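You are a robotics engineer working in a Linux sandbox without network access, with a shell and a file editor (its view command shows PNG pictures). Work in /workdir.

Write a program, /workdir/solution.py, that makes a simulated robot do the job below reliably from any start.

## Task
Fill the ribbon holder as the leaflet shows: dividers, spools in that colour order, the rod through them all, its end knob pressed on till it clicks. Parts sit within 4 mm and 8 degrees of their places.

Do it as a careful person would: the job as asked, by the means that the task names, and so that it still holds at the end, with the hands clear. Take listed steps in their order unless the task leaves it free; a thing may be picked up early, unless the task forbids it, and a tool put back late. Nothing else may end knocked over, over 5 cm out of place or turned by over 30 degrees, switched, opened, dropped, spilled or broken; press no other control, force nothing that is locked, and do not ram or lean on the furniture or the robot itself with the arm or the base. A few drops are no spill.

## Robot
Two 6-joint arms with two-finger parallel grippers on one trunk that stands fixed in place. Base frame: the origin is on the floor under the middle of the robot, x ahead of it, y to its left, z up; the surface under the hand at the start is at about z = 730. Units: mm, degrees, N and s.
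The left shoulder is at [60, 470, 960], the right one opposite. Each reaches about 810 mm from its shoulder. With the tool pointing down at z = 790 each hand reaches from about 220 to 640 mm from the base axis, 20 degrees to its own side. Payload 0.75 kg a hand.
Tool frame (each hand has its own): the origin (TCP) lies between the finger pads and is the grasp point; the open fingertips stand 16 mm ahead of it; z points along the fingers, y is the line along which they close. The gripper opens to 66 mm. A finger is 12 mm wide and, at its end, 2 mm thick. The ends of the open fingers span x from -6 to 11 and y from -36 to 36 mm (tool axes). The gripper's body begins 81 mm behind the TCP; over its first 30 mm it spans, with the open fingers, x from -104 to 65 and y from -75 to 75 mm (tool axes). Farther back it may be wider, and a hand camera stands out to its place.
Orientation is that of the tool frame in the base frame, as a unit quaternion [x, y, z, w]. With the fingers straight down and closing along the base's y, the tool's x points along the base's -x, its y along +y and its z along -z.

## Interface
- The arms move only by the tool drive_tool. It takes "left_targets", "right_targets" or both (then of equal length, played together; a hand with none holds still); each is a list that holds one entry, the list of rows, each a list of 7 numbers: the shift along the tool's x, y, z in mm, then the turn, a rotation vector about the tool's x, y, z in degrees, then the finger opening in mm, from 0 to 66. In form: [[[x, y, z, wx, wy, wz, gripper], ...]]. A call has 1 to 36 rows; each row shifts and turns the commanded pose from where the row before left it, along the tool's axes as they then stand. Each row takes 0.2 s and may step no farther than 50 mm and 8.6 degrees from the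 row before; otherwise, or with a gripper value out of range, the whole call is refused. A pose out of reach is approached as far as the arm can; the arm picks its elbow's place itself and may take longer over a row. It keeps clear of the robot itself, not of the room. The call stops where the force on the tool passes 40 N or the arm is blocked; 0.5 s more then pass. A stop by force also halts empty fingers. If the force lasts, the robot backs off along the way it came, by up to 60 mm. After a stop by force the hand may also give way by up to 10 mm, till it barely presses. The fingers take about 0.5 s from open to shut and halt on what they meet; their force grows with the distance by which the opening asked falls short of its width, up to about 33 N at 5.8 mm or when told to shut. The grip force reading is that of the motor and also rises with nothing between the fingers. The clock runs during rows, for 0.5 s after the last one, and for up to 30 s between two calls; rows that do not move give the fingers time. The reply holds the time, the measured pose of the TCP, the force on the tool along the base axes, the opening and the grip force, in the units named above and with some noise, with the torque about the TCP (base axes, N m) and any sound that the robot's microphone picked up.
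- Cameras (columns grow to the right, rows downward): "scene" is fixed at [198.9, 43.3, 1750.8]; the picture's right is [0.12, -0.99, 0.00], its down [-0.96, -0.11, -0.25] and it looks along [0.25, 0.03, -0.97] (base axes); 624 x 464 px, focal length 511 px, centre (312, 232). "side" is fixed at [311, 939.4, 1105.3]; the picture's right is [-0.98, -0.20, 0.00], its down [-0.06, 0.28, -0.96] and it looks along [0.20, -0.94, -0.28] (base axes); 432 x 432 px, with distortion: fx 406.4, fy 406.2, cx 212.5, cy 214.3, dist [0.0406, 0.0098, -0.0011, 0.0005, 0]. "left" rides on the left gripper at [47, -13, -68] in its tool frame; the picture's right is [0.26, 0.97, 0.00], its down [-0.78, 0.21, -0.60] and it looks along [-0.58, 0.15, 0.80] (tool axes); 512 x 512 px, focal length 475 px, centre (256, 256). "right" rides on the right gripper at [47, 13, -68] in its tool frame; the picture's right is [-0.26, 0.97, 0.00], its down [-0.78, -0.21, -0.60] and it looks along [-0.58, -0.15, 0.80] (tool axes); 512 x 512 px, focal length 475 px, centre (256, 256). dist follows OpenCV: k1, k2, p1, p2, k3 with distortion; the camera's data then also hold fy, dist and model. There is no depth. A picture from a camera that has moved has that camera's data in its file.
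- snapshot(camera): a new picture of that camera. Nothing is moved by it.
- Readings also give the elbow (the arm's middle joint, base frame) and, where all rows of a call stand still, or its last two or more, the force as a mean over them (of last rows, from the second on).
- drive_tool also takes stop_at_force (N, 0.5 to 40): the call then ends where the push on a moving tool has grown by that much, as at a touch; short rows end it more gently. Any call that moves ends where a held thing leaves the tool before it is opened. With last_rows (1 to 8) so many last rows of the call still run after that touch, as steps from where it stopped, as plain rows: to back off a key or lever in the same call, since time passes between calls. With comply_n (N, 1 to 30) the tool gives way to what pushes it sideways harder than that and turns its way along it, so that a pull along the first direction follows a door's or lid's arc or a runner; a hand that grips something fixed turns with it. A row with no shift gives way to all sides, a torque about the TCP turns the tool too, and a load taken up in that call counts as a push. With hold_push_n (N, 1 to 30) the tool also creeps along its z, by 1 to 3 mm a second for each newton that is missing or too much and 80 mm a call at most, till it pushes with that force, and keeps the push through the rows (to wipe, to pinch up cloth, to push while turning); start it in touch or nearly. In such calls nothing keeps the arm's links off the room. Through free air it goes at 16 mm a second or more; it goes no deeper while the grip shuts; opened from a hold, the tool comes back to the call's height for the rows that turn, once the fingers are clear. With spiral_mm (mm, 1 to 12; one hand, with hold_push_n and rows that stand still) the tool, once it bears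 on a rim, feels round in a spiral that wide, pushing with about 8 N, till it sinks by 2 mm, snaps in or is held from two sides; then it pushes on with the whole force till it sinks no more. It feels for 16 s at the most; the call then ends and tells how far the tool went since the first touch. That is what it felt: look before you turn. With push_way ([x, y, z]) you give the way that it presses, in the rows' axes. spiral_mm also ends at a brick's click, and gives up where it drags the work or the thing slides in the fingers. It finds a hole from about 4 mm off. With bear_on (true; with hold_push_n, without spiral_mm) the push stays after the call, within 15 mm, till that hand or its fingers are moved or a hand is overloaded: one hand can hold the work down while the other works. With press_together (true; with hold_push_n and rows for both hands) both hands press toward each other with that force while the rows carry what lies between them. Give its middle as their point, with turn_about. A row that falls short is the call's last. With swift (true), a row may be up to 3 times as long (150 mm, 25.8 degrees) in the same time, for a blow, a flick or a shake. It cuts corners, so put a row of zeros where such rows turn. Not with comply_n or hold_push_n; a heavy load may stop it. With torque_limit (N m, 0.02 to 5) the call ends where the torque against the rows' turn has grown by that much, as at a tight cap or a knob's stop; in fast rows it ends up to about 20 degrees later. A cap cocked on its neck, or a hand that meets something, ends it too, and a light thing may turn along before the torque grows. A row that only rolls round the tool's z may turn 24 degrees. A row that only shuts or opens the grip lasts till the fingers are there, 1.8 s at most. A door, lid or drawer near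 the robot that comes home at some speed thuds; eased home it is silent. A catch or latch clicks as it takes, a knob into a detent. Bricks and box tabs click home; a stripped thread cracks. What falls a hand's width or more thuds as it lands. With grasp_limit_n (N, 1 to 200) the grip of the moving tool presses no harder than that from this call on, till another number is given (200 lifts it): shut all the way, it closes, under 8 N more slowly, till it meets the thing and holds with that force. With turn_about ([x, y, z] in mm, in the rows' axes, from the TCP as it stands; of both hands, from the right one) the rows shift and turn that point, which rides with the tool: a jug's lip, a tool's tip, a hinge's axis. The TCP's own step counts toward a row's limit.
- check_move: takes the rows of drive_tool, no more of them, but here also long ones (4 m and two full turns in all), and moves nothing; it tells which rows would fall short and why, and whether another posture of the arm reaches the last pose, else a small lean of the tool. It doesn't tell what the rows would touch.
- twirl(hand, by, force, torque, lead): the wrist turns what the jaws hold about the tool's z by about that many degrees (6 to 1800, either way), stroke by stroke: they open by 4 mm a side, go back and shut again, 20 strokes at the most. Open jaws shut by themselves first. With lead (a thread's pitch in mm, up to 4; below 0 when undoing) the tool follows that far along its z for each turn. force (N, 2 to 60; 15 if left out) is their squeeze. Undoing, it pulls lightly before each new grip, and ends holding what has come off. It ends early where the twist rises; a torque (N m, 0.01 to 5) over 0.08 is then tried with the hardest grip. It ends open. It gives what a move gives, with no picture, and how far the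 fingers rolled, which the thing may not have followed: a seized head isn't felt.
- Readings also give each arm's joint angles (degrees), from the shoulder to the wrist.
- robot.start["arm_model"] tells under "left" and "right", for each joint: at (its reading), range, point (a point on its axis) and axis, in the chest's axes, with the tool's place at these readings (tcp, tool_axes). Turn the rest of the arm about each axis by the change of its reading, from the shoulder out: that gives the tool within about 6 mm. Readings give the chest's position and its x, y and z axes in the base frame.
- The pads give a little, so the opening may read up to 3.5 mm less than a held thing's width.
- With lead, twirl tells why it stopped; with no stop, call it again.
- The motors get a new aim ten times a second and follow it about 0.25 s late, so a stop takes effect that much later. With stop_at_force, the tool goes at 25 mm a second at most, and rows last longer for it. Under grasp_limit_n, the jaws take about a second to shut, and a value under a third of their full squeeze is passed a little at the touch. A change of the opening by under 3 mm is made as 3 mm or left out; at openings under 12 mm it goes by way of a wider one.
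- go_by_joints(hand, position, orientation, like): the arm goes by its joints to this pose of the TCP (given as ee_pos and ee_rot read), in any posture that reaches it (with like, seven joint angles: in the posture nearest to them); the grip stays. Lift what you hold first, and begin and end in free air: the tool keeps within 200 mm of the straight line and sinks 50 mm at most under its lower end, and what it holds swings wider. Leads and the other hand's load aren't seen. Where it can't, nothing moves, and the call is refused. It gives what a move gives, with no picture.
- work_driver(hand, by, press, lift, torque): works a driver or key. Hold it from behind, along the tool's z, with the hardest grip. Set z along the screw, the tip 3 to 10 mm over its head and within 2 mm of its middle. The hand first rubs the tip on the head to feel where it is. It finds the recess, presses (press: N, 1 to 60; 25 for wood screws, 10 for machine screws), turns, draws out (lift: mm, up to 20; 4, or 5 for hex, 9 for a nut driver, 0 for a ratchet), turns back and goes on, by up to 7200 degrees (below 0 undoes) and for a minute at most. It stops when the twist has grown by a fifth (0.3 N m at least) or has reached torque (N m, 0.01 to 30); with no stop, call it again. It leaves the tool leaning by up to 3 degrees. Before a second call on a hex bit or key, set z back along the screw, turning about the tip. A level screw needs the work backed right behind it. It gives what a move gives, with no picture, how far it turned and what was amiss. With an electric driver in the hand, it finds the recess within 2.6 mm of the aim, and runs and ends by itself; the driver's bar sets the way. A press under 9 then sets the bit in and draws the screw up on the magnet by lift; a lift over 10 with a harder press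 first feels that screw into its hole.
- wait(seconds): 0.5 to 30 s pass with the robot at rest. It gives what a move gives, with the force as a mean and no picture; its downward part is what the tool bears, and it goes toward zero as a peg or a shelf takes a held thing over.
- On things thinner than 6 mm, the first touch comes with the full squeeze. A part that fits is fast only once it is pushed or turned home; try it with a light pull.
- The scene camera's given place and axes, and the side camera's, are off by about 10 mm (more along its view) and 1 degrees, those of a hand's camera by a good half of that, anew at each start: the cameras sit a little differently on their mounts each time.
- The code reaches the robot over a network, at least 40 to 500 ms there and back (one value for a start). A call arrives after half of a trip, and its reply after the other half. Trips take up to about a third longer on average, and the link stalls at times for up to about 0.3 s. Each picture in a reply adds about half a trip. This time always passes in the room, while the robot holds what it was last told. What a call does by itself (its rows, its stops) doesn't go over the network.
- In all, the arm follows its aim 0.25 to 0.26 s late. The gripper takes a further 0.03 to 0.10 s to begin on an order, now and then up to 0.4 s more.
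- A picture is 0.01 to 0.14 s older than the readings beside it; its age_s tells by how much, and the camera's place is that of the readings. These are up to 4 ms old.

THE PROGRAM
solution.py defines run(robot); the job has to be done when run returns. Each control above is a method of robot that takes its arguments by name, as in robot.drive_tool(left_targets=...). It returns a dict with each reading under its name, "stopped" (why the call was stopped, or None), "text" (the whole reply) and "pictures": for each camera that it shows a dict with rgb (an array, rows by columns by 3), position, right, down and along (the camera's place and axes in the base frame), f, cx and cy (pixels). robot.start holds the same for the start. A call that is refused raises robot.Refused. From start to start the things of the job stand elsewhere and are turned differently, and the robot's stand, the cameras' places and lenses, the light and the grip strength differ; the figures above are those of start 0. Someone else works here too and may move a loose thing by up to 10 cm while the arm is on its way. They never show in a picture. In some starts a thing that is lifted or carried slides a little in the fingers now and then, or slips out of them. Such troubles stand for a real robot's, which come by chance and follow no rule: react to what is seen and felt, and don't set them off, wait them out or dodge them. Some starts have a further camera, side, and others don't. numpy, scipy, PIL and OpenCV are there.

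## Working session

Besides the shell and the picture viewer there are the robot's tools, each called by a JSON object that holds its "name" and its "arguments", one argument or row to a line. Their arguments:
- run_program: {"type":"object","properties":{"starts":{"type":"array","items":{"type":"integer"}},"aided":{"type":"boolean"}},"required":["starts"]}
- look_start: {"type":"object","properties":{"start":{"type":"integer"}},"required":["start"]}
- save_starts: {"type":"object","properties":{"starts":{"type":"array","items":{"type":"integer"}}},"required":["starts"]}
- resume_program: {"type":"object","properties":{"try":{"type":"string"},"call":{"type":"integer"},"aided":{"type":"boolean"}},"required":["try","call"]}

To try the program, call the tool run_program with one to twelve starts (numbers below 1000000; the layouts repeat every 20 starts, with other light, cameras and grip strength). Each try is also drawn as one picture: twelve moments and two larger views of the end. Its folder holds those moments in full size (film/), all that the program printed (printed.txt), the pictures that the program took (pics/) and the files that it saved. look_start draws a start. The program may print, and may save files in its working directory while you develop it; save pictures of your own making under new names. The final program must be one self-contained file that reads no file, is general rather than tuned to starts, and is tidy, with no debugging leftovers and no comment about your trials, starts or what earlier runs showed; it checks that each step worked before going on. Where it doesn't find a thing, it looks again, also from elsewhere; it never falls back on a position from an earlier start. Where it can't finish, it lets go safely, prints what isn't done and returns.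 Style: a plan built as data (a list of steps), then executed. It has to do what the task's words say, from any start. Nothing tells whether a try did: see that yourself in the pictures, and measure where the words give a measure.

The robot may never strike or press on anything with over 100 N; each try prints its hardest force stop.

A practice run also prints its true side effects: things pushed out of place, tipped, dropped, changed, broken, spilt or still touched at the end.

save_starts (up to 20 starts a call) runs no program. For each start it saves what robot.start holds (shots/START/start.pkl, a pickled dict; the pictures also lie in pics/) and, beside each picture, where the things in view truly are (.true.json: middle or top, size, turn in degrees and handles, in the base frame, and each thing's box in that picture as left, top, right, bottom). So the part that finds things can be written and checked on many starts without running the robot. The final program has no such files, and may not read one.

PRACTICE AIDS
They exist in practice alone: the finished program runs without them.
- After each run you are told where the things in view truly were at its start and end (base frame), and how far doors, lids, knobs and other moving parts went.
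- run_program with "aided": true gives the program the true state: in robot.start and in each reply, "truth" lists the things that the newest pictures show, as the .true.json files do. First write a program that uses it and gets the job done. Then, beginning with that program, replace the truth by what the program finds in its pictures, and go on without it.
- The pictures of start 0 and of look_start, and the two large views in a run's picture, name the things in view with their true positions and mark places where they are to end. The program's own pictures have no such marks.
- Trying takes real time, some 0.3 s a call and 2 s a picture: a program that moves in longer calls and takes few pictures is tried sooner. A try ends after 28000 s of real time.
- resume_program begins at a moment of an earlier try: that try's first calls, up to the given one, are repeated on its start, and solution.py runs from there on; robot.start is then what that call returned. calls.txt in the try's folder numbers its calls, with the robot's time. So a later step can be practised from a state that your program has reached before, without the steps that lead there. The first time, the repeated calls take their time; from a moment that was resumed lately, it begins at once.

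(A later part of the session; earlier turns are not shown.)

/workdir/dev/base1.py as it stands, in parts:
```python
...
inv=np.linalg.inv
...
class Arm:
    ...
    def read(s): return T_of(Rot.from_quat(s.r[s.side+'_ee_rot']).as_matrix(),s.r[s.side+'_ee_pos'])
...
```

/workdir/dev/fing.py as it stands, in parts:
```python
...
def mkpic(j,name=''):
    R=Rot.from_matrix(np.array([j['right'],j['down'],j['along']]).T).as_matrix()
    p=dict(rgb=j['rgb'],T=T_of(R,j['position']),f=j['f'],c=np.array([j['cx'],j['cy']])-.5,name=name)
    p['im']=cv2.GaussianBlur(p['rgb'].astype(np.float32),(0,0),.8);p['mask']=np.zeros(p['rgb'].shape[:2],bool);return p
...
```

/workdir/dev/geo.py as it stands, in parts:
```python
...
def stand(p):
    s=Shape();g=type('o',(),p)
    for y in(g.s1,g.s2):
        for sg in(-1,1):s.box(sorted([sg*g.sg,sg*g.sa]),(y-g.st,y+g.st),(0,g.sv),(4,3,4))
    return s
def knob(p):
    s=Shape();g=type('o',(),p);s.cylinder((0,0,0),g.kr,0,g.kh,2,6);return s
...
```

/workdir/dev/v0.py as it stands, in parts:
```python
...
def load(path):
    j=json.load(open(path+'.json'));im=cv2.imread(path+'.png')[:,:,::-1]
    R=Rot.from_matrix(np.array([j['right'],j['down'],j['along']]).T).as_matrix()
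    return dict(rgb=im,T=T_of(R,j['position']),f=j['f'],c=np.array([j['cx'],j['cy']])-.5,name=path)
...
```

```bash
cd /workdir; mkdir -p src; cat > src/1_shapes.py <<'E'
"""Fill the ribbon holder: dividers, spools, rod and end knob.

Everything is placed in the bench frame, whose origin is the middle of the mat on
the work board (x away from the robot, y to the left, z up). Units: mm, degrees, N.
Poses are 4x4 matrices. Parts are found by fitting their edges to pictures.
"""
import itertools

import cv2
import numpy as np
from numpy.linalg import inv, norm
from scipy.spatial.transform import Rotation


class Trouble(Exception):
    """A step did not work out."""


# ------------------------------------------------------------------ poses

def frame(rotation, position):
    pose = np.eye(4)
    pose[:3, :3] = Rotation.from_matrix(rotation).as_matrix()
    pose[:3, 3] = position
    return pose


def shift(x=0.0, y=0.0, z=0.0):
    pose = np.eye(4)
    pose[:3, 3] = x, y, z
    return pose


def turn(x=0.0, y=0.0, z=0.0):
    pose = np.eye(4)
    pose[:3, :3] = cv2.Rodrigues(np.radians([x, y, z], dtype=float))[0]
    return pose


def carry(pose, points):
    return np.asarray(points, float) @ pose[:3, :3].T + pose[:3, 3]


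def twist(to, start):
    """Shift and rotation vector, in outer axes, that lead from one pose to another."""
    spin = Rotation.from_matrix(to[:3, :3] @ start[:3, :3].T).as_rotvec(degrees=True)
    return np.r_[to[:3, 3] - start[:3, 3], spin]


def nudge(pose, step, pivot=None):
    """The pose after a twist about a pivot (by default its own origin)."""
    pivot = pose[:3, 3] if pivot is None else pivot
    return shift(*(pivot + step[:3])) @ turn(*step[3:]) @ shift(*-pivot) @ pose


def heading(pose):
    """Turn about the vertical, taken from the pose's y axis."""
    return np.degrees(np.arctan2(-pose[0, 1], pose[1, 1]))


def unit(vectors):
    return vectors / (norm(vectors, axis=-1, keepdims=True) + 1e-12)


# ------------------------------------------------------------------ shapes

class Shape:
    """Edges to look for in pictures, and convex solids that hide them."""

    SPACING = 1.0

    def __init__(self):
        self.strokes, self.solids, self.drums, self.corners = [], [], [], []

    def line(self, a, b, drawn=True):
        a, b = np.array(a, float), np.array(b, float)
        count = max(1, round(norm(b - a) / self.SPACING) - 1)
        share = (np.arange(count)[:, None] + 1) / (count + 1)
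        self.strokes.append((a + share * (b - a), np.tile(unit(b - a), (count, 1)), drawn))

    def loop(self, corners):
        for a, b in zip(corners, np.roll(corners, 1, axis=0)):
            self.line(a, b)

    def ring(self, centre, radius, axis=1):
        angle = np.arange(0, 2 * np.pi, self.SPACING / radius)[:, None]
        u, v = np.eye(3)[(axis + 1) % 3], np.eye(3)[(axis + 2) % 3]
        self.strokes.append((centre + radius * (np.cos(angle) * u + np.sin(angle) * v),
                             np.cos(angle) * v - np.sin(angle) * u, True))

    def prism(self, outline, axis, low, high, edged=True):
        near, far = (np.insert(np.array(outline, float), axis, end, 1) for end in (low, high))
        way = np.eye(3)[axis]
        normals = np.vstack([unit(np.cross(np.roll(near, -1, 0) - near, way)), way, way])
        anchors = np.vstack([near, near[:1], far[:1]])
        normals *= np.sign(((anchors - (near + far).mean(0) / 2) * normals).sum(1))[:, None]
        self.solids.append((normals, (normals * anchors).sum(1)))
        self.corners += [near, far]
        for i in range(len(near) if edged else 0):
            for a, b in ((near[i], near[i - 1]), (far[i], far[i - 1]), (near[i], far[i])):
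                self.line(a, b, drawn=False)

    def box(self, x, y, z):
        self.prism([(x[0], y[0]), (x[1], y[0]), (x[1], y[1]), (x[0], y[1])], 2, *z)

    def drum(self, radius, low, high, axis=1, rims=()):
        angle = np.arange(20) * np.pi / 10
        self.prism(radius * np.c_[np.cos(angle), np.sin(angle)], axis, low, high, edged=False)
        way = np.eye(3)[axis]
        self.drums.append((way, radius, np.arange(low + 1, high - 0.5, self.SPACING)))
        for place, rim in rims:
            self.ring(way * place, rim, axis)

    def finish(self):
        """Drop the edges that lie inside the shape or between flush faces."""
        points, ways = (np.vstack([stroke[k] for stroke in self.strokes]) for k in (0, 1))
        drawn = np.concatenate([np.full(len(stroke[0]), stroke[2]) for stroke in self.strokes])
        u = unit(np.cross(ways, [0.31, 0.57, 0.76]))[:, None]
        angle = np.arange(36)[:, None] * np.pi / 18
        probes = points[:, None] + 0.1 * (np.cos(angle) * u + np.sin(angle) * np.cross(ways[:, None], u))
        inside = np.zeros(probes.shape[:2], bool)
        for normals, offsets in self.solids:
            inside |= (probes @ normals.T <= offsets + 1e-6).all(-1)
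        filled = inside.sum(1)
        keep = drawn | ((abs(filled - 18) > 1) & (filled < 35))
        self.points, self.ways = points[keep], ways[keep]
        self.corners = np.vstack(self.corners or [self.points])
        self.middle = (self.corners.min(0) + self.corners.max(0)) / 2
        self.radius = norm(self.corners - self.middle, axis=1).max()
        return self

    def edges(self, eye):
        """Points on the edges and their directions, with the outlines of round faces."""
        points, ways = [self.points], [self.ways]
        for way, radius, places in self.drums:
            out = eye - way * (eye @ way)
            ratio = min(radius / norm(out), 0.99)
            for side in (-1, 1):
                offset = ratio * unit(out) + side * np.sqrt(1 - ratio ** 2) * np.cross(way, unit(out))
                points.append(places[:, None] * way + radius * offset)
                ways.append(np.tile(way, (len(places), 1)))
        return np.vstack(points), np.vstack(ways)

    def hides(self, eye, points):
        rays = points - eye
        hidden = np.zeros(len(points), bool)
        near = np.flatnonzero(norm(np.cross(unit(rays), self.middle - eye), axis=1) < self.radius)
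        for normals, offsets in self.solids if len(near) else ():
            slope = rays[near] @ normals.T + 1e-12
            reach = (offsets - 0.08 - normals @ eye) / slope
            hidden[near] |= np.where(slope < 0, reach, 0).max(1) < np.where(slope > 0, reach, 1).min(1)
        return hidden


BOARD_X, BOARD_Y = (-215, 135), (-360, 360)
MAT_X, MAT_Y, MAT_TOP = 65, 105, 1.0
HOLDER_END, HOLDER_WALL, HOLDER_FLOOR, HOLDER_SIDE, HOLDER_TOP = 76, 8, 8, 26, 53
HOLE_HEIGHT = 35.3
GROOVES = (42, 14, -14, -42)
BAYS = (56, 28, 0, -28, -56)
RACK_X, RACK_SLOTS = 40, (-190, -230, -270, -310)
RAILS_X, RAILS_Y = -110, (-330, -69)
STAND_X, STAND_Y, STAND_HEIGHT = -130, 200, 18.5
DIVIDER_HEIGHT = 41
SPOOL_RADIUS, SPOOL_HALF = 26.8, 9
ROD_HEAD, ROD_SHAFT, ROD_TIP = 16, 144, 166
KNOB_RADIUS, KNOB_HEIGHT = 10.8, 18
FINGER_END = 16


def board_shape():
    """The work board with its mat, divider rack, spool rails and rod stand."""
    shape = Shape()
    (x0, x1), (y0, y1) = BOARD_X, BOARD_Y
    shape.loop([(x0, y0, 0), (x1, y0, 0), (x1, y1, 0), (x0, y1, 0)])
    shape.loop([(x * MAT_X, y * MAT_Y, MAT_TOP) for x, y in ((-1, -1), (1, -1), (1, 1), (-1, 1))])
    ends = [RACK_SLOTS[0] + 15] + [y + gap for y in RACK_SLOTS for gap in (2.6, -2.6)] + [RACK_SLOTS[-1] - 15]
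    for side in (-1, 1):
        for high, low in zip(ends[::2], ends[1::2]):
            shape.box((RACK_X + side * 14, RACK_X + side * 26), (low, high), (0, 13.9))
        shape.box((RAILS_X + side * 19.2, RAILS_X + side * 27), RAILS_Y, (0, 6.3))
        for y in (STAND_Y - 50, STAND_Y + 50):
            shape.box((STAND_X + side * 5.2, STAND_X + side * 15), (y - 4, y + 4), (0, 20))
    return shape.finish()


def holder_shape():
    """Origin under its middle; the rod runs along y and enters at the +y end."""
    shape = Shape()
    inner = HOLDER_END - HOLDER_WALL
    ends = [inner] + [y + gap for y in GROOVES for gap in (2.6, -2.6)] + [-inner]
    for side, hole in ((1, 5.2), (-1, 3.6)):
        faces = sorted([side * inner, side * HOLDER_END])
        shape.prism([(-36, 0), (36, 0), (36, 48), (0, HOLDER_TOP), (-36, 48)], 1, *faces)
        for y in faces:
            shape.ring((0, y, HOLE_HEIGHT), hole)
        shape.box((side * 31.9, side * 36), (-inner, inner), (0, HOLDER_SIDE))
        for high, low in zip(ends[::2], ends[1::2]):
            shape.box((side * 28, side * 31.9), (low, high), (HOLDER_FLOOR, HOLDER_SIDE))
    shape.box((-31.9, 31.9), (-inner, inner), (0, HOLDER_FLOOR))
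    return shape.finish()


def divider_shape():
    """Origin in the middle of its lower edge; its faces look along y."""
    shape = Shape()
    top = DIVIDER_HEIGHT - 0.1
    shape.prism([(-30.9, 0), (30.9, 0), (30.9, 30), (20, top), (-20, top), (-30.9, 30)], 1, -1.9, 1.9)
    for y in (-1.9, 1.9):
        shape.ring((0, y, 27), 6)
    return shape.finish()


def spool_shape():
    """Origin in its middle; its axis is y."""
    shape = Shape()
    shape.drum(25.8, -7.9, 7.9)
    for side in (-1, 1):
        face = side * SPOOL_HALF
        rims = [(face, rim) for rim in (SPOOL_RADIUS, 22.9, 15, 7.9)] + [(side * 7.9, SPOOL_RADIUS)]
        shape.drum(SPOOL_RADIUS, *sorted([side * 7.9, face]), rims=rims)
    return shape.finish()


def rod_shape():
    """Origin under its head; the tip points along -y."""
    shape = Shape()
    shape.drum(10.9, 0, ROD_HEAD, rims=[(0.3, 10.6), (ROD_HEAD - 0.4, 10.4)])
    shape.drum(4.5, -ROD_SHAFT + 1, 0, rims=[(0, 4.5)])
    shape.drum(2.9, -ROD_TIP + 2, -ROD_SHAFT - 1, rims=[(-ROD_TIP + 1, 2.2)])
    return shape.finish()


def knob_shape():
    """Origin at the mouth of its hole; the dome looks along z."""
    shape = Shape()
    shape.drum(KNOB_RADIUS, 0, 16.4, axis=2, rims=[(0.2, 10.6), (16.4, 10.6)])
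    return shape.finish()


def finger_corner(opening, side, back, near, outer):
    """A corner of a finger's cross-section, so far back from its end (tool frame)."""
    x = 5.05 + 0.19 * back if near else -5.05 - 0.358 * back
    y = opening / 2 + 0.1 * back + outer * (1.85 + 0.347 * back)
    return np.array([x, side * y, FINGER_END - back])


def fingers_shape(opening):
    """The edges of both fingers that stand out against the background."""
    shape = Shape()
    for side in (-1, 1):
        shape.line(finger_corner(opening, side, 0, False, 0), finger_corner(opening, side, 0, True, 0))
        for near in (False, True):
            shape.line(*(finger_corner(opening, side, back, near, near) for back in (0, 50)))
    return shape.finish()


BOARD, HOLDER, DIVIDER = board_shape(), holder_shape(), divider_shape()
SPOOL, ROD, KNOB = spool_shape(), rod_shape(), knob_shape()

E
cat > src/2_vision.py <<'E'

# ------------------------------------------------------------------ pictures

class Picture:
    """A camera's picture, ready for edge searches."""

    BINS = 8

    def __init__(self, shot):
        self.rgb = np.ascontiguousarray(shot["rgb"])
        self.given = frame(np.array([shot["right"], shot["down"], shot["along"]], float).T, shot["position"])
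        self.focal = np.array([shot["f"], shot.get("fy", shot["f"])], float)
        self.centre = np.array([shot["cx"], shot["cy"]], float) - 0.5
        if shot.get("dist") is not None:
            lens = np.array([[self.focal[0], 0, self.centre[0]], [0, self.focal[1], self.centre[1]], [0, 0, 1]])
            self.rgb = cv2.undistort(self.rgb, lens, np.array(shot["dist"], float))
        self.size = np.array(self.rgb.shape[1::-1])
        gain = 185 / max(np.percentile(self.rgb.max(2), 85), 60)
        self.light = cv2.GaussianBlur((self.rgb * np.float32(gain)) ** 2, (0, 0), 0.8)
        self.covered = np.zeros(self.rgb.shape[:2], np.uint8)
        self.camera = self.given
        self.distances = None

    def project(self, points):
        local = carry(inv(self.camera), points)
        return local[..., :2] / np.maximum(local[..., 2:], 4) * self.focal + self.centre

    def on_level(self, pixels, height):
        """Where the rays through these pixels meet a level plane."""
        flat = (np.asarray(pixels, float) - self.centre) / self.focal
        rays = np.concatenate([flat, np.ones_like(flat[..., :1])], -1) @ self.camera[:3, :3].T
        return self.camera[:3, 3] + rays * (height - self.camera[2, 3]) / np.minimum(rays[..., 2:], -1e-6)

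    def cover_fingers(self, mount, opening):
        """Mark the part of the picture that the hand's own fingers fill."""
        self.camera = mount
        for side in (-1, 1):
            corners = [finger_corner(opening, side, *k) for k in itertools.product((0, 62), (0, 1), (0, 1))]
            cv2.fillConvexPoly(self.covered, cv2.convexHull(self.project(corners).round().astype(np.int32)), 1)
        self.covered = cv2.dilate(self.covered, np.ones((9, 9), np.uint8))

    def shows(self, pixels):
        spot = np.clip(pixels, 0, self.size - 1).round().astype(int)
        inside = ((pixels > 3) & (pixels < self.size - 4)).all(-1)
        return inside & (self.covered[spot[..., 1], spot[..., 0]] == 0)

    def edge_distances(self):
        """For each direction, every pixel's distance from the nearest edge that runs that way."""
        if self.distances is None:
            smooth = cv2.GaussianBlur(np.sqrt(self.light), (0, 0), 0.8)
            dx, dy = cv2.Sobel(smooth, -1, 1, 0), cv2.Sobel(smooth, -1, 0, 1)
            best = (dx ** 2 + dy ** 2).argmax(2)[..., None]
            dx, dy = (np.take_along_axis(d, best, 2)[..., 0] for d in (dx, dy))
            edge = cv2.Canny(dx.astype(np.int16), dy.astype(np.int16), 20, 36, L2gradient=True) > 0
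            edge &= self.covered == 0
            way = np.arctan2(dy, dx) / np.pi * self.BINS
            self.distances = np.array([
                cv2.distanceTransform(
                    np.uint8(~(edge & (abs((way - k + self.BINS / 2) % self.BINS - self.BINS / 2) < 0.95))),
                    cv2.DIST_L2, 3)
                for k in range(self.BINS)])
        return self.distances

    def find_edges(self, pixels, normals, reach):
        """Offsets along the normals to the likeliest edges, and how clear these are."""
        steps = np.arange(-reach - 1.5, reach + 1.6, 0.5)
        profile = 0
        for along in (-2, -1, 0, 1, 2):
            spots = pixels[:, None] + steps[:, None] * normals[:, None] + along * normals[:, None, ::-1] * [1, -1]
            profile = profile + cv2.remap(self.light, np.float32(spots), None, cv2.INTER_LINEAR,
                                          borderMode=cv2.BORDER_REPLICATE) / 5
        slope = norm(profile[:, 4:] - profile[:, :-4], axis=2)
        contrast = norm(np.sqrt(profile[:, 5:-1]) - np.sqrt(profile[:, 1:-5]), axis=2)
        before, peak, after, steps = slope[:, :-2], slope[:, 1:-1], slope[:, 2:], steps[3:-3]
        merit = ((peak >= before) & (peak > after)) * np.minimum(contrast, 35) * np.exp(-(steps / reach) ** 2)
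        pick = np.arange(len(pixels)), merit.argmax(1)
        bend = np.minimum(before[pick] - 2 * peak[pick] + after[pick], -1e-6)
        offsets = steps[pick[1]] + 0.25 * np.clip((before[pick] - after[pick]) / bend, -1, 1)
        return offsets, np.clip((contrast[pick] - 5) / 14, 0, 1) * (merit[pick] > 0)


class Thing:
    """A shape at a pose, with the doubt about that pose (along and about its own axes)."""

    def __init__(self, name, shape, pose, doubt=(0, 0, 0, 0, 0, 0)):
        self.name, self.shape, self.pose, self.doubt = name, shape, pose, doubt
        self.seen = 0
        self.support = 0.0

    def copy(self, pose=None, doubt=None):
        return Thing(self.name, self.shape, self.pose if pose is None else pose,
                     self.doubt if doubt is None else doubt)

    def spread(self):
        doubt = np.array(self.doubt, float)
        return (np.kron(np.eye(2), self.pose[:3, :3]) * doubt)[:, doubt > 0]


class Fit:
    """Moves the camera and the things, each within its doubt, till their edges match a picture.

    The camera's doubt is a matrix that takes independent unit errors to a twist about the pivot.
    The things passed in are not changed: the fitted copies are in `things`.
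    """

    NOISE = 0.8
    STRIDE = 6

    def __init__(self, picture, camera, things, spread=None, pivot=None, blockers=()):
        self.picture, self.priors, self.blockers = picture, list(things), list(blockers)
        self.things = [thing.copy() for thing in things]
        self.starts = [camera] + [thing.pose for thing in things]
        self.pivots = [camera[:3, 3] if pivot is None else pivot] + [thing.pose[:3, 3] for thing in things]
        self.spreads = [np.zeros((6, 0)) if spread is None else spread] + [thing.spread() for thing in things]
        ends = np.cumsum([0] + [spread.shape[1] for spread in self.spreads])
        self.blocks = [slice(a, b) for a, b in zip(ends, ends[1:])]
        self.errors = np.zeros(ends[-1])
        self.covariance = np.eye(ends[-1])
        self.random = np.random.default_rng(0)
        self.place()
        self.sample()
        if len(self.points) >= 8:
            self.solve()

    def solve(self):
        loose = [k for k in range(1, len(self.blocks)) if self.sway(k, self.owners == k) > 4]
        firm = ~np.isin(self.owners, loose)
        self.search(0, firm if firm.sum() > 120 else np.ones_like(firm))
        for k in loose:
            self.search(k, self.owners == k)
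        for reach in (6, 4, 3, 2):
            self.refine(reach)

    def place(self):
        poses = [nudge(start, spread @ self.errors[block], pivot)
                 for start, spread, block, pivot in zip(self.starts, self.spreads, self.blocks, self.pivots)]
        self.camera = self.picture.camera = poses[0]
        for thing, pose in zip(self.things, poses[1:]):
            thing.pose = pose

    def sample(self):
        """Choose evenly spaced edge points that the camera can see."""
        picture, eye = self.picture, self.camera[:3, 3]
        found = []
        for k, thing in enumerate(self.things, 1):
            points, ways = thing.shape.edges(carry(inv(thing.pose), eye))
            points = carry(thing.pose, points)
            pixels = picture.project(points)
            along = picture.project(points + Shape.SPACING * ways @ thing.pose[:3, :3].T) - pixels
            keep = np.arange(len(points)) * 0.618034 % 1 < norm(along, axis=1) / self.STRIDE
            keep &= picture.shows(pixels) & ((points - eye) @ self.camera[:3, 2] > 15)
            found.append((points[keep], unit(along[keep])[:, ::-1] * [-1, 1], np.full(keep.sum(), k)))
        points, normals, owners = (np.concatenate(column) for column in zip(*found))
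        clear = np.ones(len(points), bool)
        for thing in self.things + self.blockers:
            back = inv(thing.pose)
            clear[clear] = ~thing.shape.hides(carry(back, eye), carry(back, points[clear]))
        self.points, self.normals, self.owners = points[clear], normals[clear], owners[clear]

    def slopes(self, k, chosen):
        """How far the chosen edges move across themselves for each unit error of block k."""
        points = self.points[chosen]
        local = carry(inv(self.camera), points)
        across = self.normals[chosen] * self.picture.focal / local[:, 2:]
        pull = np.c_[across, -(across * local[:, :2]).sum(1) / local[:, 2]] @ self.camera[:3, :3].T
        rows = np.c_[pull, np.radians(np.cross(points - self.pivots[k], pull))] @ self.spreads[k]
        return rows if k else -rows

    def sway(self, k, chosen):
        return np.sqrt((self.slopes(k, chosen) ** 2).sum(1).mean()) if chosen.sum() >= 8 else 0.0

    def search(self, k, chosen):
        """Coarse-to-fine random search over block k, scored by nearness to the picture's edges."""
        sway = self.sway(k, chosen)
        if sway < 2:
            return
        chosen = self.random.permutation(np.flatnonzero(chosen))[:220]
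        _, gains, modes = np.linalg.svd(self.slopes(k, chosen) / np.sqrt(len(chosen)), full_matrices=False)
        modes, gains = modes[gains > 0.3], gains[gains > 0.3]
        distances = self.picture.edge_distances()
        normals = self.normals[chosen]
        bins = np.round(np.arctan2(normals[:, 1], normals[:, 0]) / np.pi * Picture.BINS).astype(int) % Picture.BINS
        arms = self.points[chosen] - self.pivots[k]
        now = self.errors[self.blocks[k]]

        def score(trials, blur):
            steps = trials @ modes @ self.spreads[k].T * (1 if k else -1)
            spins = Rotation.from_rotvec(steps[:, 3:], degrees=True).as_matrix()
            pixels = self.picture.project(arms @ spins.transpose(0, 2, 1) + (steps[:, :3] + self.pivots[k])[:, None])
            spot = np.clip(pixels, 0, self.picture.size - 1).round().astype(int)
            match = 1 / (1 + (distances[bins, spot[..., 1], spot[..., 0]] / blur) ** 2)
            match = np.where(self.picture.shows(pixels), match, 0.3).mean(1)
            return match - 0.003 * ((now + trials @ modes) ** 2).sum(1)

        blur = max(2.0, sway / 4)
        trials = 1.3 * self.random.standard_normal((int(min(120 * sway, 3000)), len(gains)))
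        trials[0] = 0
        while True:
            trials = trials[np.argsort(-score(trials, blur))]
            if blur < 1.6:
                break
            seeds = []
            while len(trials) and len(seeds) < (16 if blur > 3 else 6):
                seeds.append(trials[0])
                trials = trials[norm((trials - trials[0]) * gains, axis=1) > blur]
            scatter = self.random.standard_normal((60, len(seeds), len(gains))) * np.minimum(0.6 * blur / gains, 0.7)
            scatter[0] = 0
            trials = (np.array(seeds) + scatter).reshape(-1, len(gains))
            blur *= 0.65
        self.errors[self.blocks[k]] = now + trials[0] @ modes
        self.place()
        self.sample()

    def refine(self, reach):
        """One round of robust least squares on the edges found within reach."""
        if len(self.points) < 8:
            return
        offsets, clarity = self.picture.find_edges(self.picture.project(self.points), self.normals, reach)
        rows = np.zeros((len(offsets), len(self.errors)))
        for k, block in enumerate(self.blocks):
            chosen = (self.owners == k) | (k == 0)
            rows[chosen, block] = self.slopes(k, chosen)
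        step = np.zeros(len(self.errors))
        for width in (0.6, 0.4, 0.25):
            weights = clarity / (1 + ((offsets - rows @ step) / (width * reach)) ** 2) / (self.NOISE * reach / 2) ** 2
            self.covariance = inv(rows.T @ (rows * weights[:, None]) + np.eye(len(step)))
            step = self.covariance @ (rows.T @ (weights * offsets) - self.errors)
        matched = np.minimum(2 * clarity, 1) * (abs(offsets - rows @ step) < 1)
        for k, thing in enumerate(self.things, 1):
            thing.seen = int((self.owners == k).sum())
            thing.support = matched[self.owners == k].sum() / max(thing.seen, 1)
        self.errors += step
        self.place()
        if reach > 2:
            self.sample()

    @property
    def matches(self):
        return sum(thing.seen * thing.support for thing in self.things)

    @property
    def support(self):
        return self.matches / max(sum(thing.seen for thing in self.things), 1)

    def camera_error(self):
        """The camera's unit errors as fitted, and a square root of what doubt about them is left."""
        block = self.blocks[0]
        return self.errors[block], np.linalg.cholesky(self.covariance[block, block])

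E
cat > dev/dbg.py <<'E'
import sys,os,glob,pickle,json,time
import numpy as np
def lib(*parts):
    g={'__name__':'lib'}
    for f in sorted(glob.glob('/workdir/src/*.py')):
        if not parts or os.path.basename(f)[0] in parts: exec(compile(open(f).read(),f,'exec'),g)
    return g
import cv2
np.set_printoptions(suppress=True,linewidth=200,precision=2)
def show(fit,up=True,sc=1,label=''):
    p=fit.picture;p.camera=fit.camera
    im=cv2.resize((255*(p.rgb[:,:,::-1]/255)**.75).astype(np.uint8),None,fx=sc,fy=sc,interpolation=cv2.INTER_CUBIC)
    if len(fit.points):
        px=p.project(fit.points);off,w=p.find_edges(px,fit.normals,3)
        for q,a,o in zip(px,w,off):
            cv2.circle(im,tuple(((q+.5)*sc*16-8).astype(int)),14,(255,0,0) if a<.2 else (0,255,0) if abs(o)<1 else (0,0,255),-1,cv2.LINE_AA,4)
    im=im[::-1,::-1].copy() if up else im
    cv2.putText(im,label,(3,14),0,.5,(0,255,255),1);return im
def sheet(ims,cols=3,out='/workdir/tmp/a.png',sc=1):
    H=max(i.shape[0] for i in ims);W=max(i.shape[1] for i in ims)
    ims=[cv2.copyMakeBorder(i,0,H-i.shape[0],0,W-i.shape[1],0) for i in ims]
    cols=min(cols,len(ims))
    while len(ims)%cols: ims.append(np.zeros_like(ims[0]))
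    cv2.imwrite(out,cv2.resize(np.vstack([np.hstack(ims[i:i+cols]) for i in range(0,len(ims),cols)]),None,fx=sc,fy=sc,interpolation=cv2.INTER_AREA))
E
cat > tmp/a.py <<'E'
import sys;sys.path.insert(0,'dev')
from dbg import *
t=time.time();globals().update(lib('1','2'));print(time.time()-t)
def tool_of(r,s): return frame(Rotation.from_quat(r[s+'_ee_rot']).as_matrix(),r[s+'_ee_pos'])
ims=[]
for i in range(20):
    s0=pickle.load(open(f'shots/{i}/start.pkl','rb'));o=[]
    for s in('left','right'):
        p=Picture(s0['pictures'][s]);M=inv(tool_of(s0,s))@p.given
        S=np.kron(np.eye(2),M[:3,:3])*[4,4,8,.55,.55,.55]
        t=time.time();f=Fit(p,M,[Thing('f',fingers_shape(s0[s+'_opening']),np.eye(4))],S)
        o+=[round(f.matches),round(f.support,2),f.errors*[4,4,8,.55,.55,.55],round(time.time()-t,2)]
    print(i,*o)
E
python3 tmp/a.py
```

```text
0.5195536613464355
0 118 1.0 [-2.68  8.78  2.81  0.14 -0.02 -0.03] 0.16 129 1.0 [ 3.03  3.44 -8.49 -0.57 -0.3  -0.3 ] 0.15
1 109 1.0 [-0.42  5.76  6.47 -0.57  0.49  0.35] 0.15 121 0.96 [ 2.35  2.89 -1.27 -0.48  0.6   0.13] 0.15
2 105 1.0 [-2.71 -2.03  8.32 -0.01 -0.32 -0.64] 0.12 124 1.0 [ 1.68 -1.4  -5.55  0.21 -0.59  0.13] 0.12
3 96 0.94 [1.06 0.14 5.19 0.27 0.21 0.06] 0.12 110 1.0 [ 1.76  3.91  7.93 -0.23  0.02  0.04] 0.13
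4 66 0.77 [ 5.55  4.08 13.32  0.57  0.18 -0.91] 0.14 105 0.98 [ 0.91 10.47  8.2  -0.84 -0.23  0.11] 0.12
5 89 0.99 [ 0.8   3.98 16.42  0.13 -0.15  0.02] 0.12 129 0.99 [ 2.72 -2.2  -5.81  0.11 -0.04  0.56] 0.11
6 127 0.98 [-5.95 -2.37 -4.73  0.85  0.17 -0.23] 0.12 98 1.0 [-4.15 -4.05  4.03  0.18 -0.6   0.84] 0.12
7 98 1.0 [-2.23  1.81 14.2   0.13  0.35 -0.18] 0.11 95 1.0 [-0.34 -2.44 11.98  0.23  0.15 -0.48] 0.1
8 125 0.99 [-7.28  3.99  3.94 -0.1   0.46  0.33] 0.12 111 0.99 [-4.37  0.26 -1.99 -0.7   0.23 -0.55] 0.14
9 122 1.0 [-5.1   6.64  3.48 -0.34  0.14 -0.46] 0.11 113 1.0 [ 2.23  8.06  5.24 -0.07 -0.38  0.16] 0.1
10 114 1.0 [-1.05  5.55  1.91  0.26  0.19  0.23] 0.11 120 1.0 [ 1.59 -0.97 -1.01 -0.05 -0.18  0.15] 0.1
11 130 1.0 [-3.39  0.5  -9.24  0.1   0.7  -0.22] 0.11 101 1.0 [-1.9   3.42 10.99  0.15  0.01 -0.61] 0.11
12 122 1.0 [ 0.97 -2.19 -6.1  -0.24  0.04  0.13] 0.1 97 0.99 [-2.36 -4.37  7.12  0.36 -0.17  0.04] 0.1
13 114 1.0 [ 0.55  5.07  0.41 -0.03  0.18  0.31] 0.11 99 1.0 [-8.68  1.4   3.63  0.31  0.05 -0.05] 0.1
14 101 0.97 [ 4.44 -1.67 -0.5   0.52  0.1   0.36] 0.11 118 0.99 [-1.9  -3.38 -8.7   0.2  -0.42  0.29] 0.11
15 118 0.99 [ 1.92  3.28 -5.    0.16  0.3   0.28] 0.12 111 0.95 [ 4.36 -2.81  7.64 -0.44  0.56  0.05] 0.11
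16 126 0.99 [ -1.53   2.09 -10.77   0.27   0.35  -0.31] 0.11 110 0.96 [ 5.43  4.72 10.78  0.31 -0.    0.11] 0.11
17 106 0.98 [-1.58  4.1   7.99  0.22  0.97  0.1 ] 0.1 102 1.0 [-1.88  0.38  6.2   0.16 -0.25  0.02] 0.11
18 120 1.0 [-1.63  7.33  0.54  0.27 -0.38 -0.07] 0.12 103 1.0 [ 1.19 -3.62 10.49 -0.57  0.26  0.09] 0.12
19 107 1.0 [-2.36  4.67 10.79  0.13  0.29 -0.24] 0.1 124 0.99 [ 3.93  0.15  1.56 -0.56  0.54 -0.54] 0.12
```

```bash
cd /workdir && ls -la . src dev && cat src/1_shapes.py
```

```text
.:
total 44
drwxr-xr-x  9 agent agent 4096 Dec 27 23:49 .
drwxr-xr-x 22 root  root  4096 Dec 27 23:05 ..
drwxr-xr-x  2 agent agent 4096 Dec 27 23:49 dev
drwxr-xr-x  2 agent agent 4096 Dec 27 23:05 pics
drwxr-xr-x  5 agent agent 4096 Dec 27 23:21 runs
drwxr-xr-x 22 agent agent 4096 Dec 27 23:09 shots
-rw-r--r--  1 agent agent 4639 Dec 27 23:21 solution.py
drwxr-xr-x  2 agent agent 4096 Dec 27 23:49 src
drwxr-xr-x  3 agent agent 4096 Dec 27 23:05 start0
drwxr-xr-x  2 agent agent 4096 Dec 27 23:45 tmp

dev:
total 56
drwxr-xr-x 2 agent agent 4096 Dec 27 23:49 .
drwxr-xr-x 9 agent agent 4096 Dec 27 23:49 ..
-rw-r--r-- 1 agent agent 1485 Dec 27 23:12 base0.py
-rw-r--r-- 1 agent agent 3258 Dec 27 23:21 base1.py
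-rw-r--r-- 1 agent agent 1333 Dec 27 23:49 dbg.py
-rw-r--r-- 1 agent agent 1009 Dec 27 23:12 e1.py
-rw-r--r-- 1 agent agent 1381 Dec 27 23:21 e2.py
-rw-r--r-- 1 agent agent 3157 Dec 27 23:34 fing.py
-rw-r--r-- 1 agent agent 3868 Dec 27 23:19 geo.py
-rw-r--r-- 1 agent agent  707 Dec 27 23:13 mont.py
-rw-r--r-- 1 agent agent 8610 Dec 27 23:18 v0.py
-rw-r--r-- 1 agent agent  945 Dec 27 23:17 zoom.py

src:
total 36
drwxr-xr-x 2 agent agent  4096 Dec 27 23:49 .
drwxr-xr-x 9 agent agent  4096 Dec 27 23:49 ..
-rw-r--r-- 1 agent agent 10597 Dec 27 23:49 1_shapes.py
-rw-r--r-- 1 agent agent 12802 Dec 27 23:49 2_vision.py
"""Fill the ribbon holder: dividers, spools, rod and end knob.

Everything is placed in the bench frame, whose origin is the middle of the mat on
the work board (x away from the robot, y to the left, z up). Units: mm, degrees, N.
Poses are 4x4 matrices. Parts are found by fitting their edges to pictures.
"""
import itertools

import cv2
import numpy as np
from numpy.linalg import inv, norm
from scipy.spatial.transform import Rotation


class Trouble(Exception):
    """A step did not work out."""


# ------------------------------------------------------------------ poses

def frame(rotation, position):
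    pose = np.eye(4)
    pose[:3, :3] = Rotation.from_matrix(rotation).as_matrix()
    pose[:3, 3] = position
    return pose


def shift(x=0.0, y=0.0, z=0.0):
    pose = np.eye(4)
    pose[:3, 3] = x, y, z
    return pose


def turn(x=0.0, y=0.0, z=0.0):
    pose = np.eye(4)
    pose[:3, :3] = cv2.Rodrigues(np.radians([x, y, z], dtype=float))[0]
    return pose


def carry(pose, points):
    return np.asarray(points, float) @ pose[:3, :3].T + pose[:3, 3]


def twist(to, start):
    """Shift and rotation vector, in outer axes, that lead from one pose to another."""
    spin = Rotation.from_matrix(to[:3, :3] @ start[:3, :3].T).as_rotvec(degrees=True)
    return np.r_[to[:3, 3] - start[:3, 3], spin]


def nudge(pose, step, pivot=None):
    """The pose after a twist about a pivot (by default its own origin)."""
    pivot = pose[:3, 3] if pivot is None else pivot
    return shift(*(pivot + step[:3])) @ turn(*step[3:]) @ shift(*-pivot) @ pose


def heading(pose):
    """Turn about the vertical, taken from the pose's y axis."""
    return np.degrees(np.arctan2(-pose[0, 1], pose[1, 1]))


def unit(vectors):
    return vectors / (norm(vectors, axis=-1, keepdims=True) + 1e-12)


# ------------------------------------------------------------------ shapes

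class Shape:
    """Edges to look for in pictures, and convex solids that hide them."""

    SPACING = 1.0

    def __init__(self):
        self.strokes, self.solids, self.drums, self.corners = [], [], [], []

    def line(self, a, b, drawn=True):
        a, b = np.array(a, float), np.array(b, float)
        count = max(1, round(norm(b - a) / self.SPACING) - 1)
        share = (np.arange(count)[:, None] + 1) / (count + 1)
        self.strokes.append((a + share * (b - a), np.tile(unit(b - a), (count, 1)), drawn))

    def loop(self, corners):
        for a, b in zip(corners, np.roll(corners, 1, axis=0)):
            self.line(a, b)

    def ring(self, centre, radius, axis=1):
        angle = np.arange(0, 2 * np.pi, self.SPACING / radius)[:, None]
        u, v = np.eye(3)[(axis + 1) % 3], np.eye(3)[(axis + 2) % 3]
        self.strokes.append((centre + radius * (np.cos(angle) * u + np.sin(angle) * v),
                             np.cos(angle) * v - np.sin(angle) * u, True))

    def prism(self, outline, axis, low, high, edged=True):
        near, far = (np.insert(np.array(outline, float), axis, end, 1) for end in (low, high))
        way = np.eye(3)[axis]
        normals = np.vstack([unit(np.cross(np.roll(near, -1, 0) - near, way)), way, way])
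        anchors = np.vstack([near, near[:1], far[:1]])
        normals *= np.sign(((anchors - (near + far).mean(0) / 2) * normals).sum(1))[:, None]
        self.solids.append((normals, (normals * anchors).sum(1)))
        self.corners += [near, far]
        for i in range(len(near) if edged else 0):
            for a, b in ((near[i], near[i - 1]), (far[i], far[i - 1]), (near[i], far[i])):
                self.line(a, b, drawn=False)

    def box(self, x, y, z):
        self.prism([(x[0], y[0]), (x[1], y[0]), (x[1], y[1]), (x[0], y[1])], 2, *z)

    def drum(self, radius, low, high, axis=1, rims=()):
        angle = np.arange(20) * np.pi / 10
        self.prism(radius * np.c_[np.cos(angle), np.sin(angle)], axis, low, high, edged=False)
        way = np.eye(3)[axis]
        self.drums.append((way, radius, np.arange(low + 1, high - 0.5, self.SPACING)))
        for place, rim in rims:
            self.ring(way * place, rim, axis)

    def finish(self):
        """Drop the edges that lie inside the shape or between flush faces."""
        points, ways = (np.vstack([stroke[k] for stroke in self.strokes]) for k in (0, 1))
        drawn = np.concatenate([np.full(len(stroke[0]), stroke[2]) for stroke in self.strokes])
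        u = unit(np.cross(ways, [0.31, 0.57, 0.76]))[:, None]
        angle = np.arange(36)[:, None] * np.pi / 18
        probes = points[:, None] + 0.1 * (np.cos(angle) * u + np.sin(angle) * np.cross(ways[:, None], u))
        inside = np.zeros(probes.shape[:2], bool)
        for normals, offsets in self.solids:
            inside |= (probes @ normals.T <= offsets + 1e-6).all(-1)
        filled = inside.sum(1)
        keep = drawn | ((abs(filled - 18) > 1) & (filled < 35))
        self.points, self.ways = points[keep], ways[keep]
        self.corners = np.vstack(self.corners or [self.points])
        self.middle = (self.corners.min(0) + self.corners.max(0)) / 2
        self.radius = norm(self.corners - self.middle, axis=1).max()
        return self

    def edges(self, eye):
        """Points on the edges and their directions, with the outlines of round faces."""
        points, ways = [self.points], [self.ways]
        for way, radius, places in self.drums:
            out = eye - way * (eye @ way)
            ratio = min(radius / norm(out), 0.99)
            for side in (-1, 1):
                offset = ratio * unit(out) + side * np.sqrt(1 - ratio ** 2) * np.cross(way, unit(out))
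                points.append(places[:, None] * way + radius * offset)
                ways.append(np.tile(way, (len(places), 1)))
        return np.vstack(points), np.vstack(ways)

    def hides(self, eye, points):
        rays = points - eye
        hidden = np.zeros(len(points), bool)
        near = np.flatnonzero(norm(np.cross(unit(rays), self.middle - eye), axis=1) < self.radius)
        for normals, offsets in self.solids if len(near) else ():
            slope = rays[near] @ normals.T + 1e-12
            reach = (offsets - 0.08 - normals @ eye) / slope
            hidden[near] |= np.where(slope < 0, reach, 0).max(1) < np.where(slope > 0, reach, 1).min(1)
        return hidden


BOARD_X, BOARD_Y = (-215, 135), (-360, 360)
MAT_X, MAT_Y, MAT_TOP = 65, 105, 1.0
HOLDER_END, HOLDER_WALL, HOLDER_FLOOR, HOLDER_SIDE, HOLDER_TOP = 76, 8, 8, 26, 53
HOLE_HEIGHT = 35.3
GROOVES = (42, 14, -14, -42)
BAYS = (56, 28, 0, -28, -56)
RACK_X, RACK_SLOTS = 40, (-190, -230, -270, -310)
RAILS_X, RAILS_Y = -110, (-330, -69)
STAND_X, STAND_Y, STAND_HEIGHT = -130, 200, 18.5
DIVIDER_HEIGHT = 41
SPOOL_RADIUS, SPOOL_HALF = 26.8, 9
ROD_HEAD, ROD_SHAFT, ROD_TIP = 16, 144, 166
KNOB_RADIUS, KNOB_HEIGHT = 10.8, 18
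FINGER_END = 16


def board_shape():
    """The work board with its mat, divider rack, spool rails and rod stand."""
    shape = Shape()
    (x0, x1), (y0, y1) = BOARD_X, BOARD_Y
    shape.loop([(x0, y0, 0), (x1, y0, 0), (x1, y1, 0), (x0, y1, 0)])
    shape.loop([(x * MAT_X, y * MAT_Y, MAT_TOP) for x, y in ((-1, -1), (1, -1), (1, 1), (-1, 1))])
    ends = [RACK_SLOTS[0] + 15] + [y + gap for y in RACK_SLOTS for gap in (2.6, -2.6)] + [RACK_SLOTS[-1] - 15]
    for side in (-1, 1):
        for high, low in zip(ends[::2], ends[1::2]):
            shape.box((RACK_X + side * 14, RACK_X + side * 26), (low, high), (0, 13.9))
        shape.box((RAILS_X + side * 19.2, RAILS_X + side * 27), RAILS_Y, (0, 6.3))
        for y in (STAND_Y - 50, STAND_Y + 50):
            shape.box((STAND_X + side * 5.2, STAND_X + side * 15), (y - 4, y + 4), (0, 20))
    return shape.finish()


def holder_shape():
    """Origin under its middle; the rod runs along y and enters at the +y end."""
    shape = Shape()
    inner = HOLDER_END - HOLDER_WALL
    ends = [inner] + [y + gap for y in GROOVES for gap in (2.6, -2.6)] + [-inner]
    for side, hole in ((1, 5.2), (-1, 3.6)):
        faces = sorted([side * inner, side * HOLDER_END])
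        shape.prism([(-36, 0), (36, 0), (36, 48), (0, HOLDER_TOP), (-36, 48)], 1, *faces)
        for y in faces:
            shape.ring((0, y, HOLE_HEIGHT), hole)
        shape.box((side * 31.9, side * 36), (-inner, inner), (0, HOLDER_SIDE))
        for high, low in zip(ends[::2], ends[1::2]):
            shape.box((side * 28, side * 31.9), (low, high), (HOLDER_FLOOR, HOLDER_SIDE))
    shape.box((-31.9, 31.9), (-inner, inner), (0, HOLDER_FLOOR))
    return shape.finish()


def divider_shape():
    """Origin in the middle of its lower edge; its faces look along y."""
    shape = Shape()
    top = DIVIDER_HEIGHT - 0.1
    shape.prism([(-30.9, 0), (30.9, 0), (30.9, 30), (20, top), (-20, top), (-30.9, 30)], 1, -1.9, 1.9)
    for y in (-1.9, 1.9):
        shape.ring((0, y, 27), 6)
    return shape.finish()


def spool_shape():
    """Origin in its middle; its axis is y."""
    shape = Shape()
    shape.drum(25.8, -7.9, 7.9)
    for side in (-1, 1):
        face = side * SPOOL_HALF
        rims = [(face, rim) for rim in (SPOOL_RADIUS, 22.9, 15, 7.9)] + [(side * 7.9, SPOOL_RADIUS)]
        shape.drum(SPOOL_RADIUS, *sorted([side * 7.9, face]), rims=rims)
    return shape.finish()


def rod_shape():
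    """Origin under its head; the tip points along -y."""
    shape = Shape()
    shape.drum(10.9, 0, ROD_HEAD, rims=[(0.3, 10.6), (ROD_HEAD - 0.4, 10.4)])
    shape.drum(4.5, -ROD_SHAFT + 1, 0, rims=[(0, 4.5)])
    shape.drum(2.9, -ROD_TIP + 2, -ROD_SHAFT - 1, rims=[(-ROD_TIP + 1, 2.2)])
    return shape.finish()


def knob_shape():
    """Origin at the mouth of its hole; the dome looks along z."""
    shape = Shape()
    shape.drum(KNOB_RADIUS, 0, 16.4, axis=2, rims=[(0.2, 10.6), (16.4, 10.6)])
    return shape.finish()


def finger_corner(opening, side, back, near, outer):
    """A corner of a finger's cross-section, so far back from its end (tool frame)."""
    x = 5.05 + 0.19 * back if near else -5.05 - 0.358 * back
    y = opening / 2 + 0.1 * back + outer * (1.85 + 0.347 * back)
    return np.array([x, side * y, FINGER_END - back])


def fingers_shape(opening):
    """The edges of both fingers that stand out against the background."""
    shape = Shape()
    for side in (-1, 1):
        shape.line(finger_corner(opening, side, 0, False, 0), finger_corner(opening, side, 0, True, 0))
        for near in (False, True):
            shape.line(*(finger_corner(opening, side, back, near, near) for back in (0, 50)))
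    return shape.finish()


BOARD, HOLDER, DIVIDER = board_shape(), holder_shape(), divider_shape()
SPOOL, ROD, KNOB = spool_shape(), rod_shape(), knob_shape()
```

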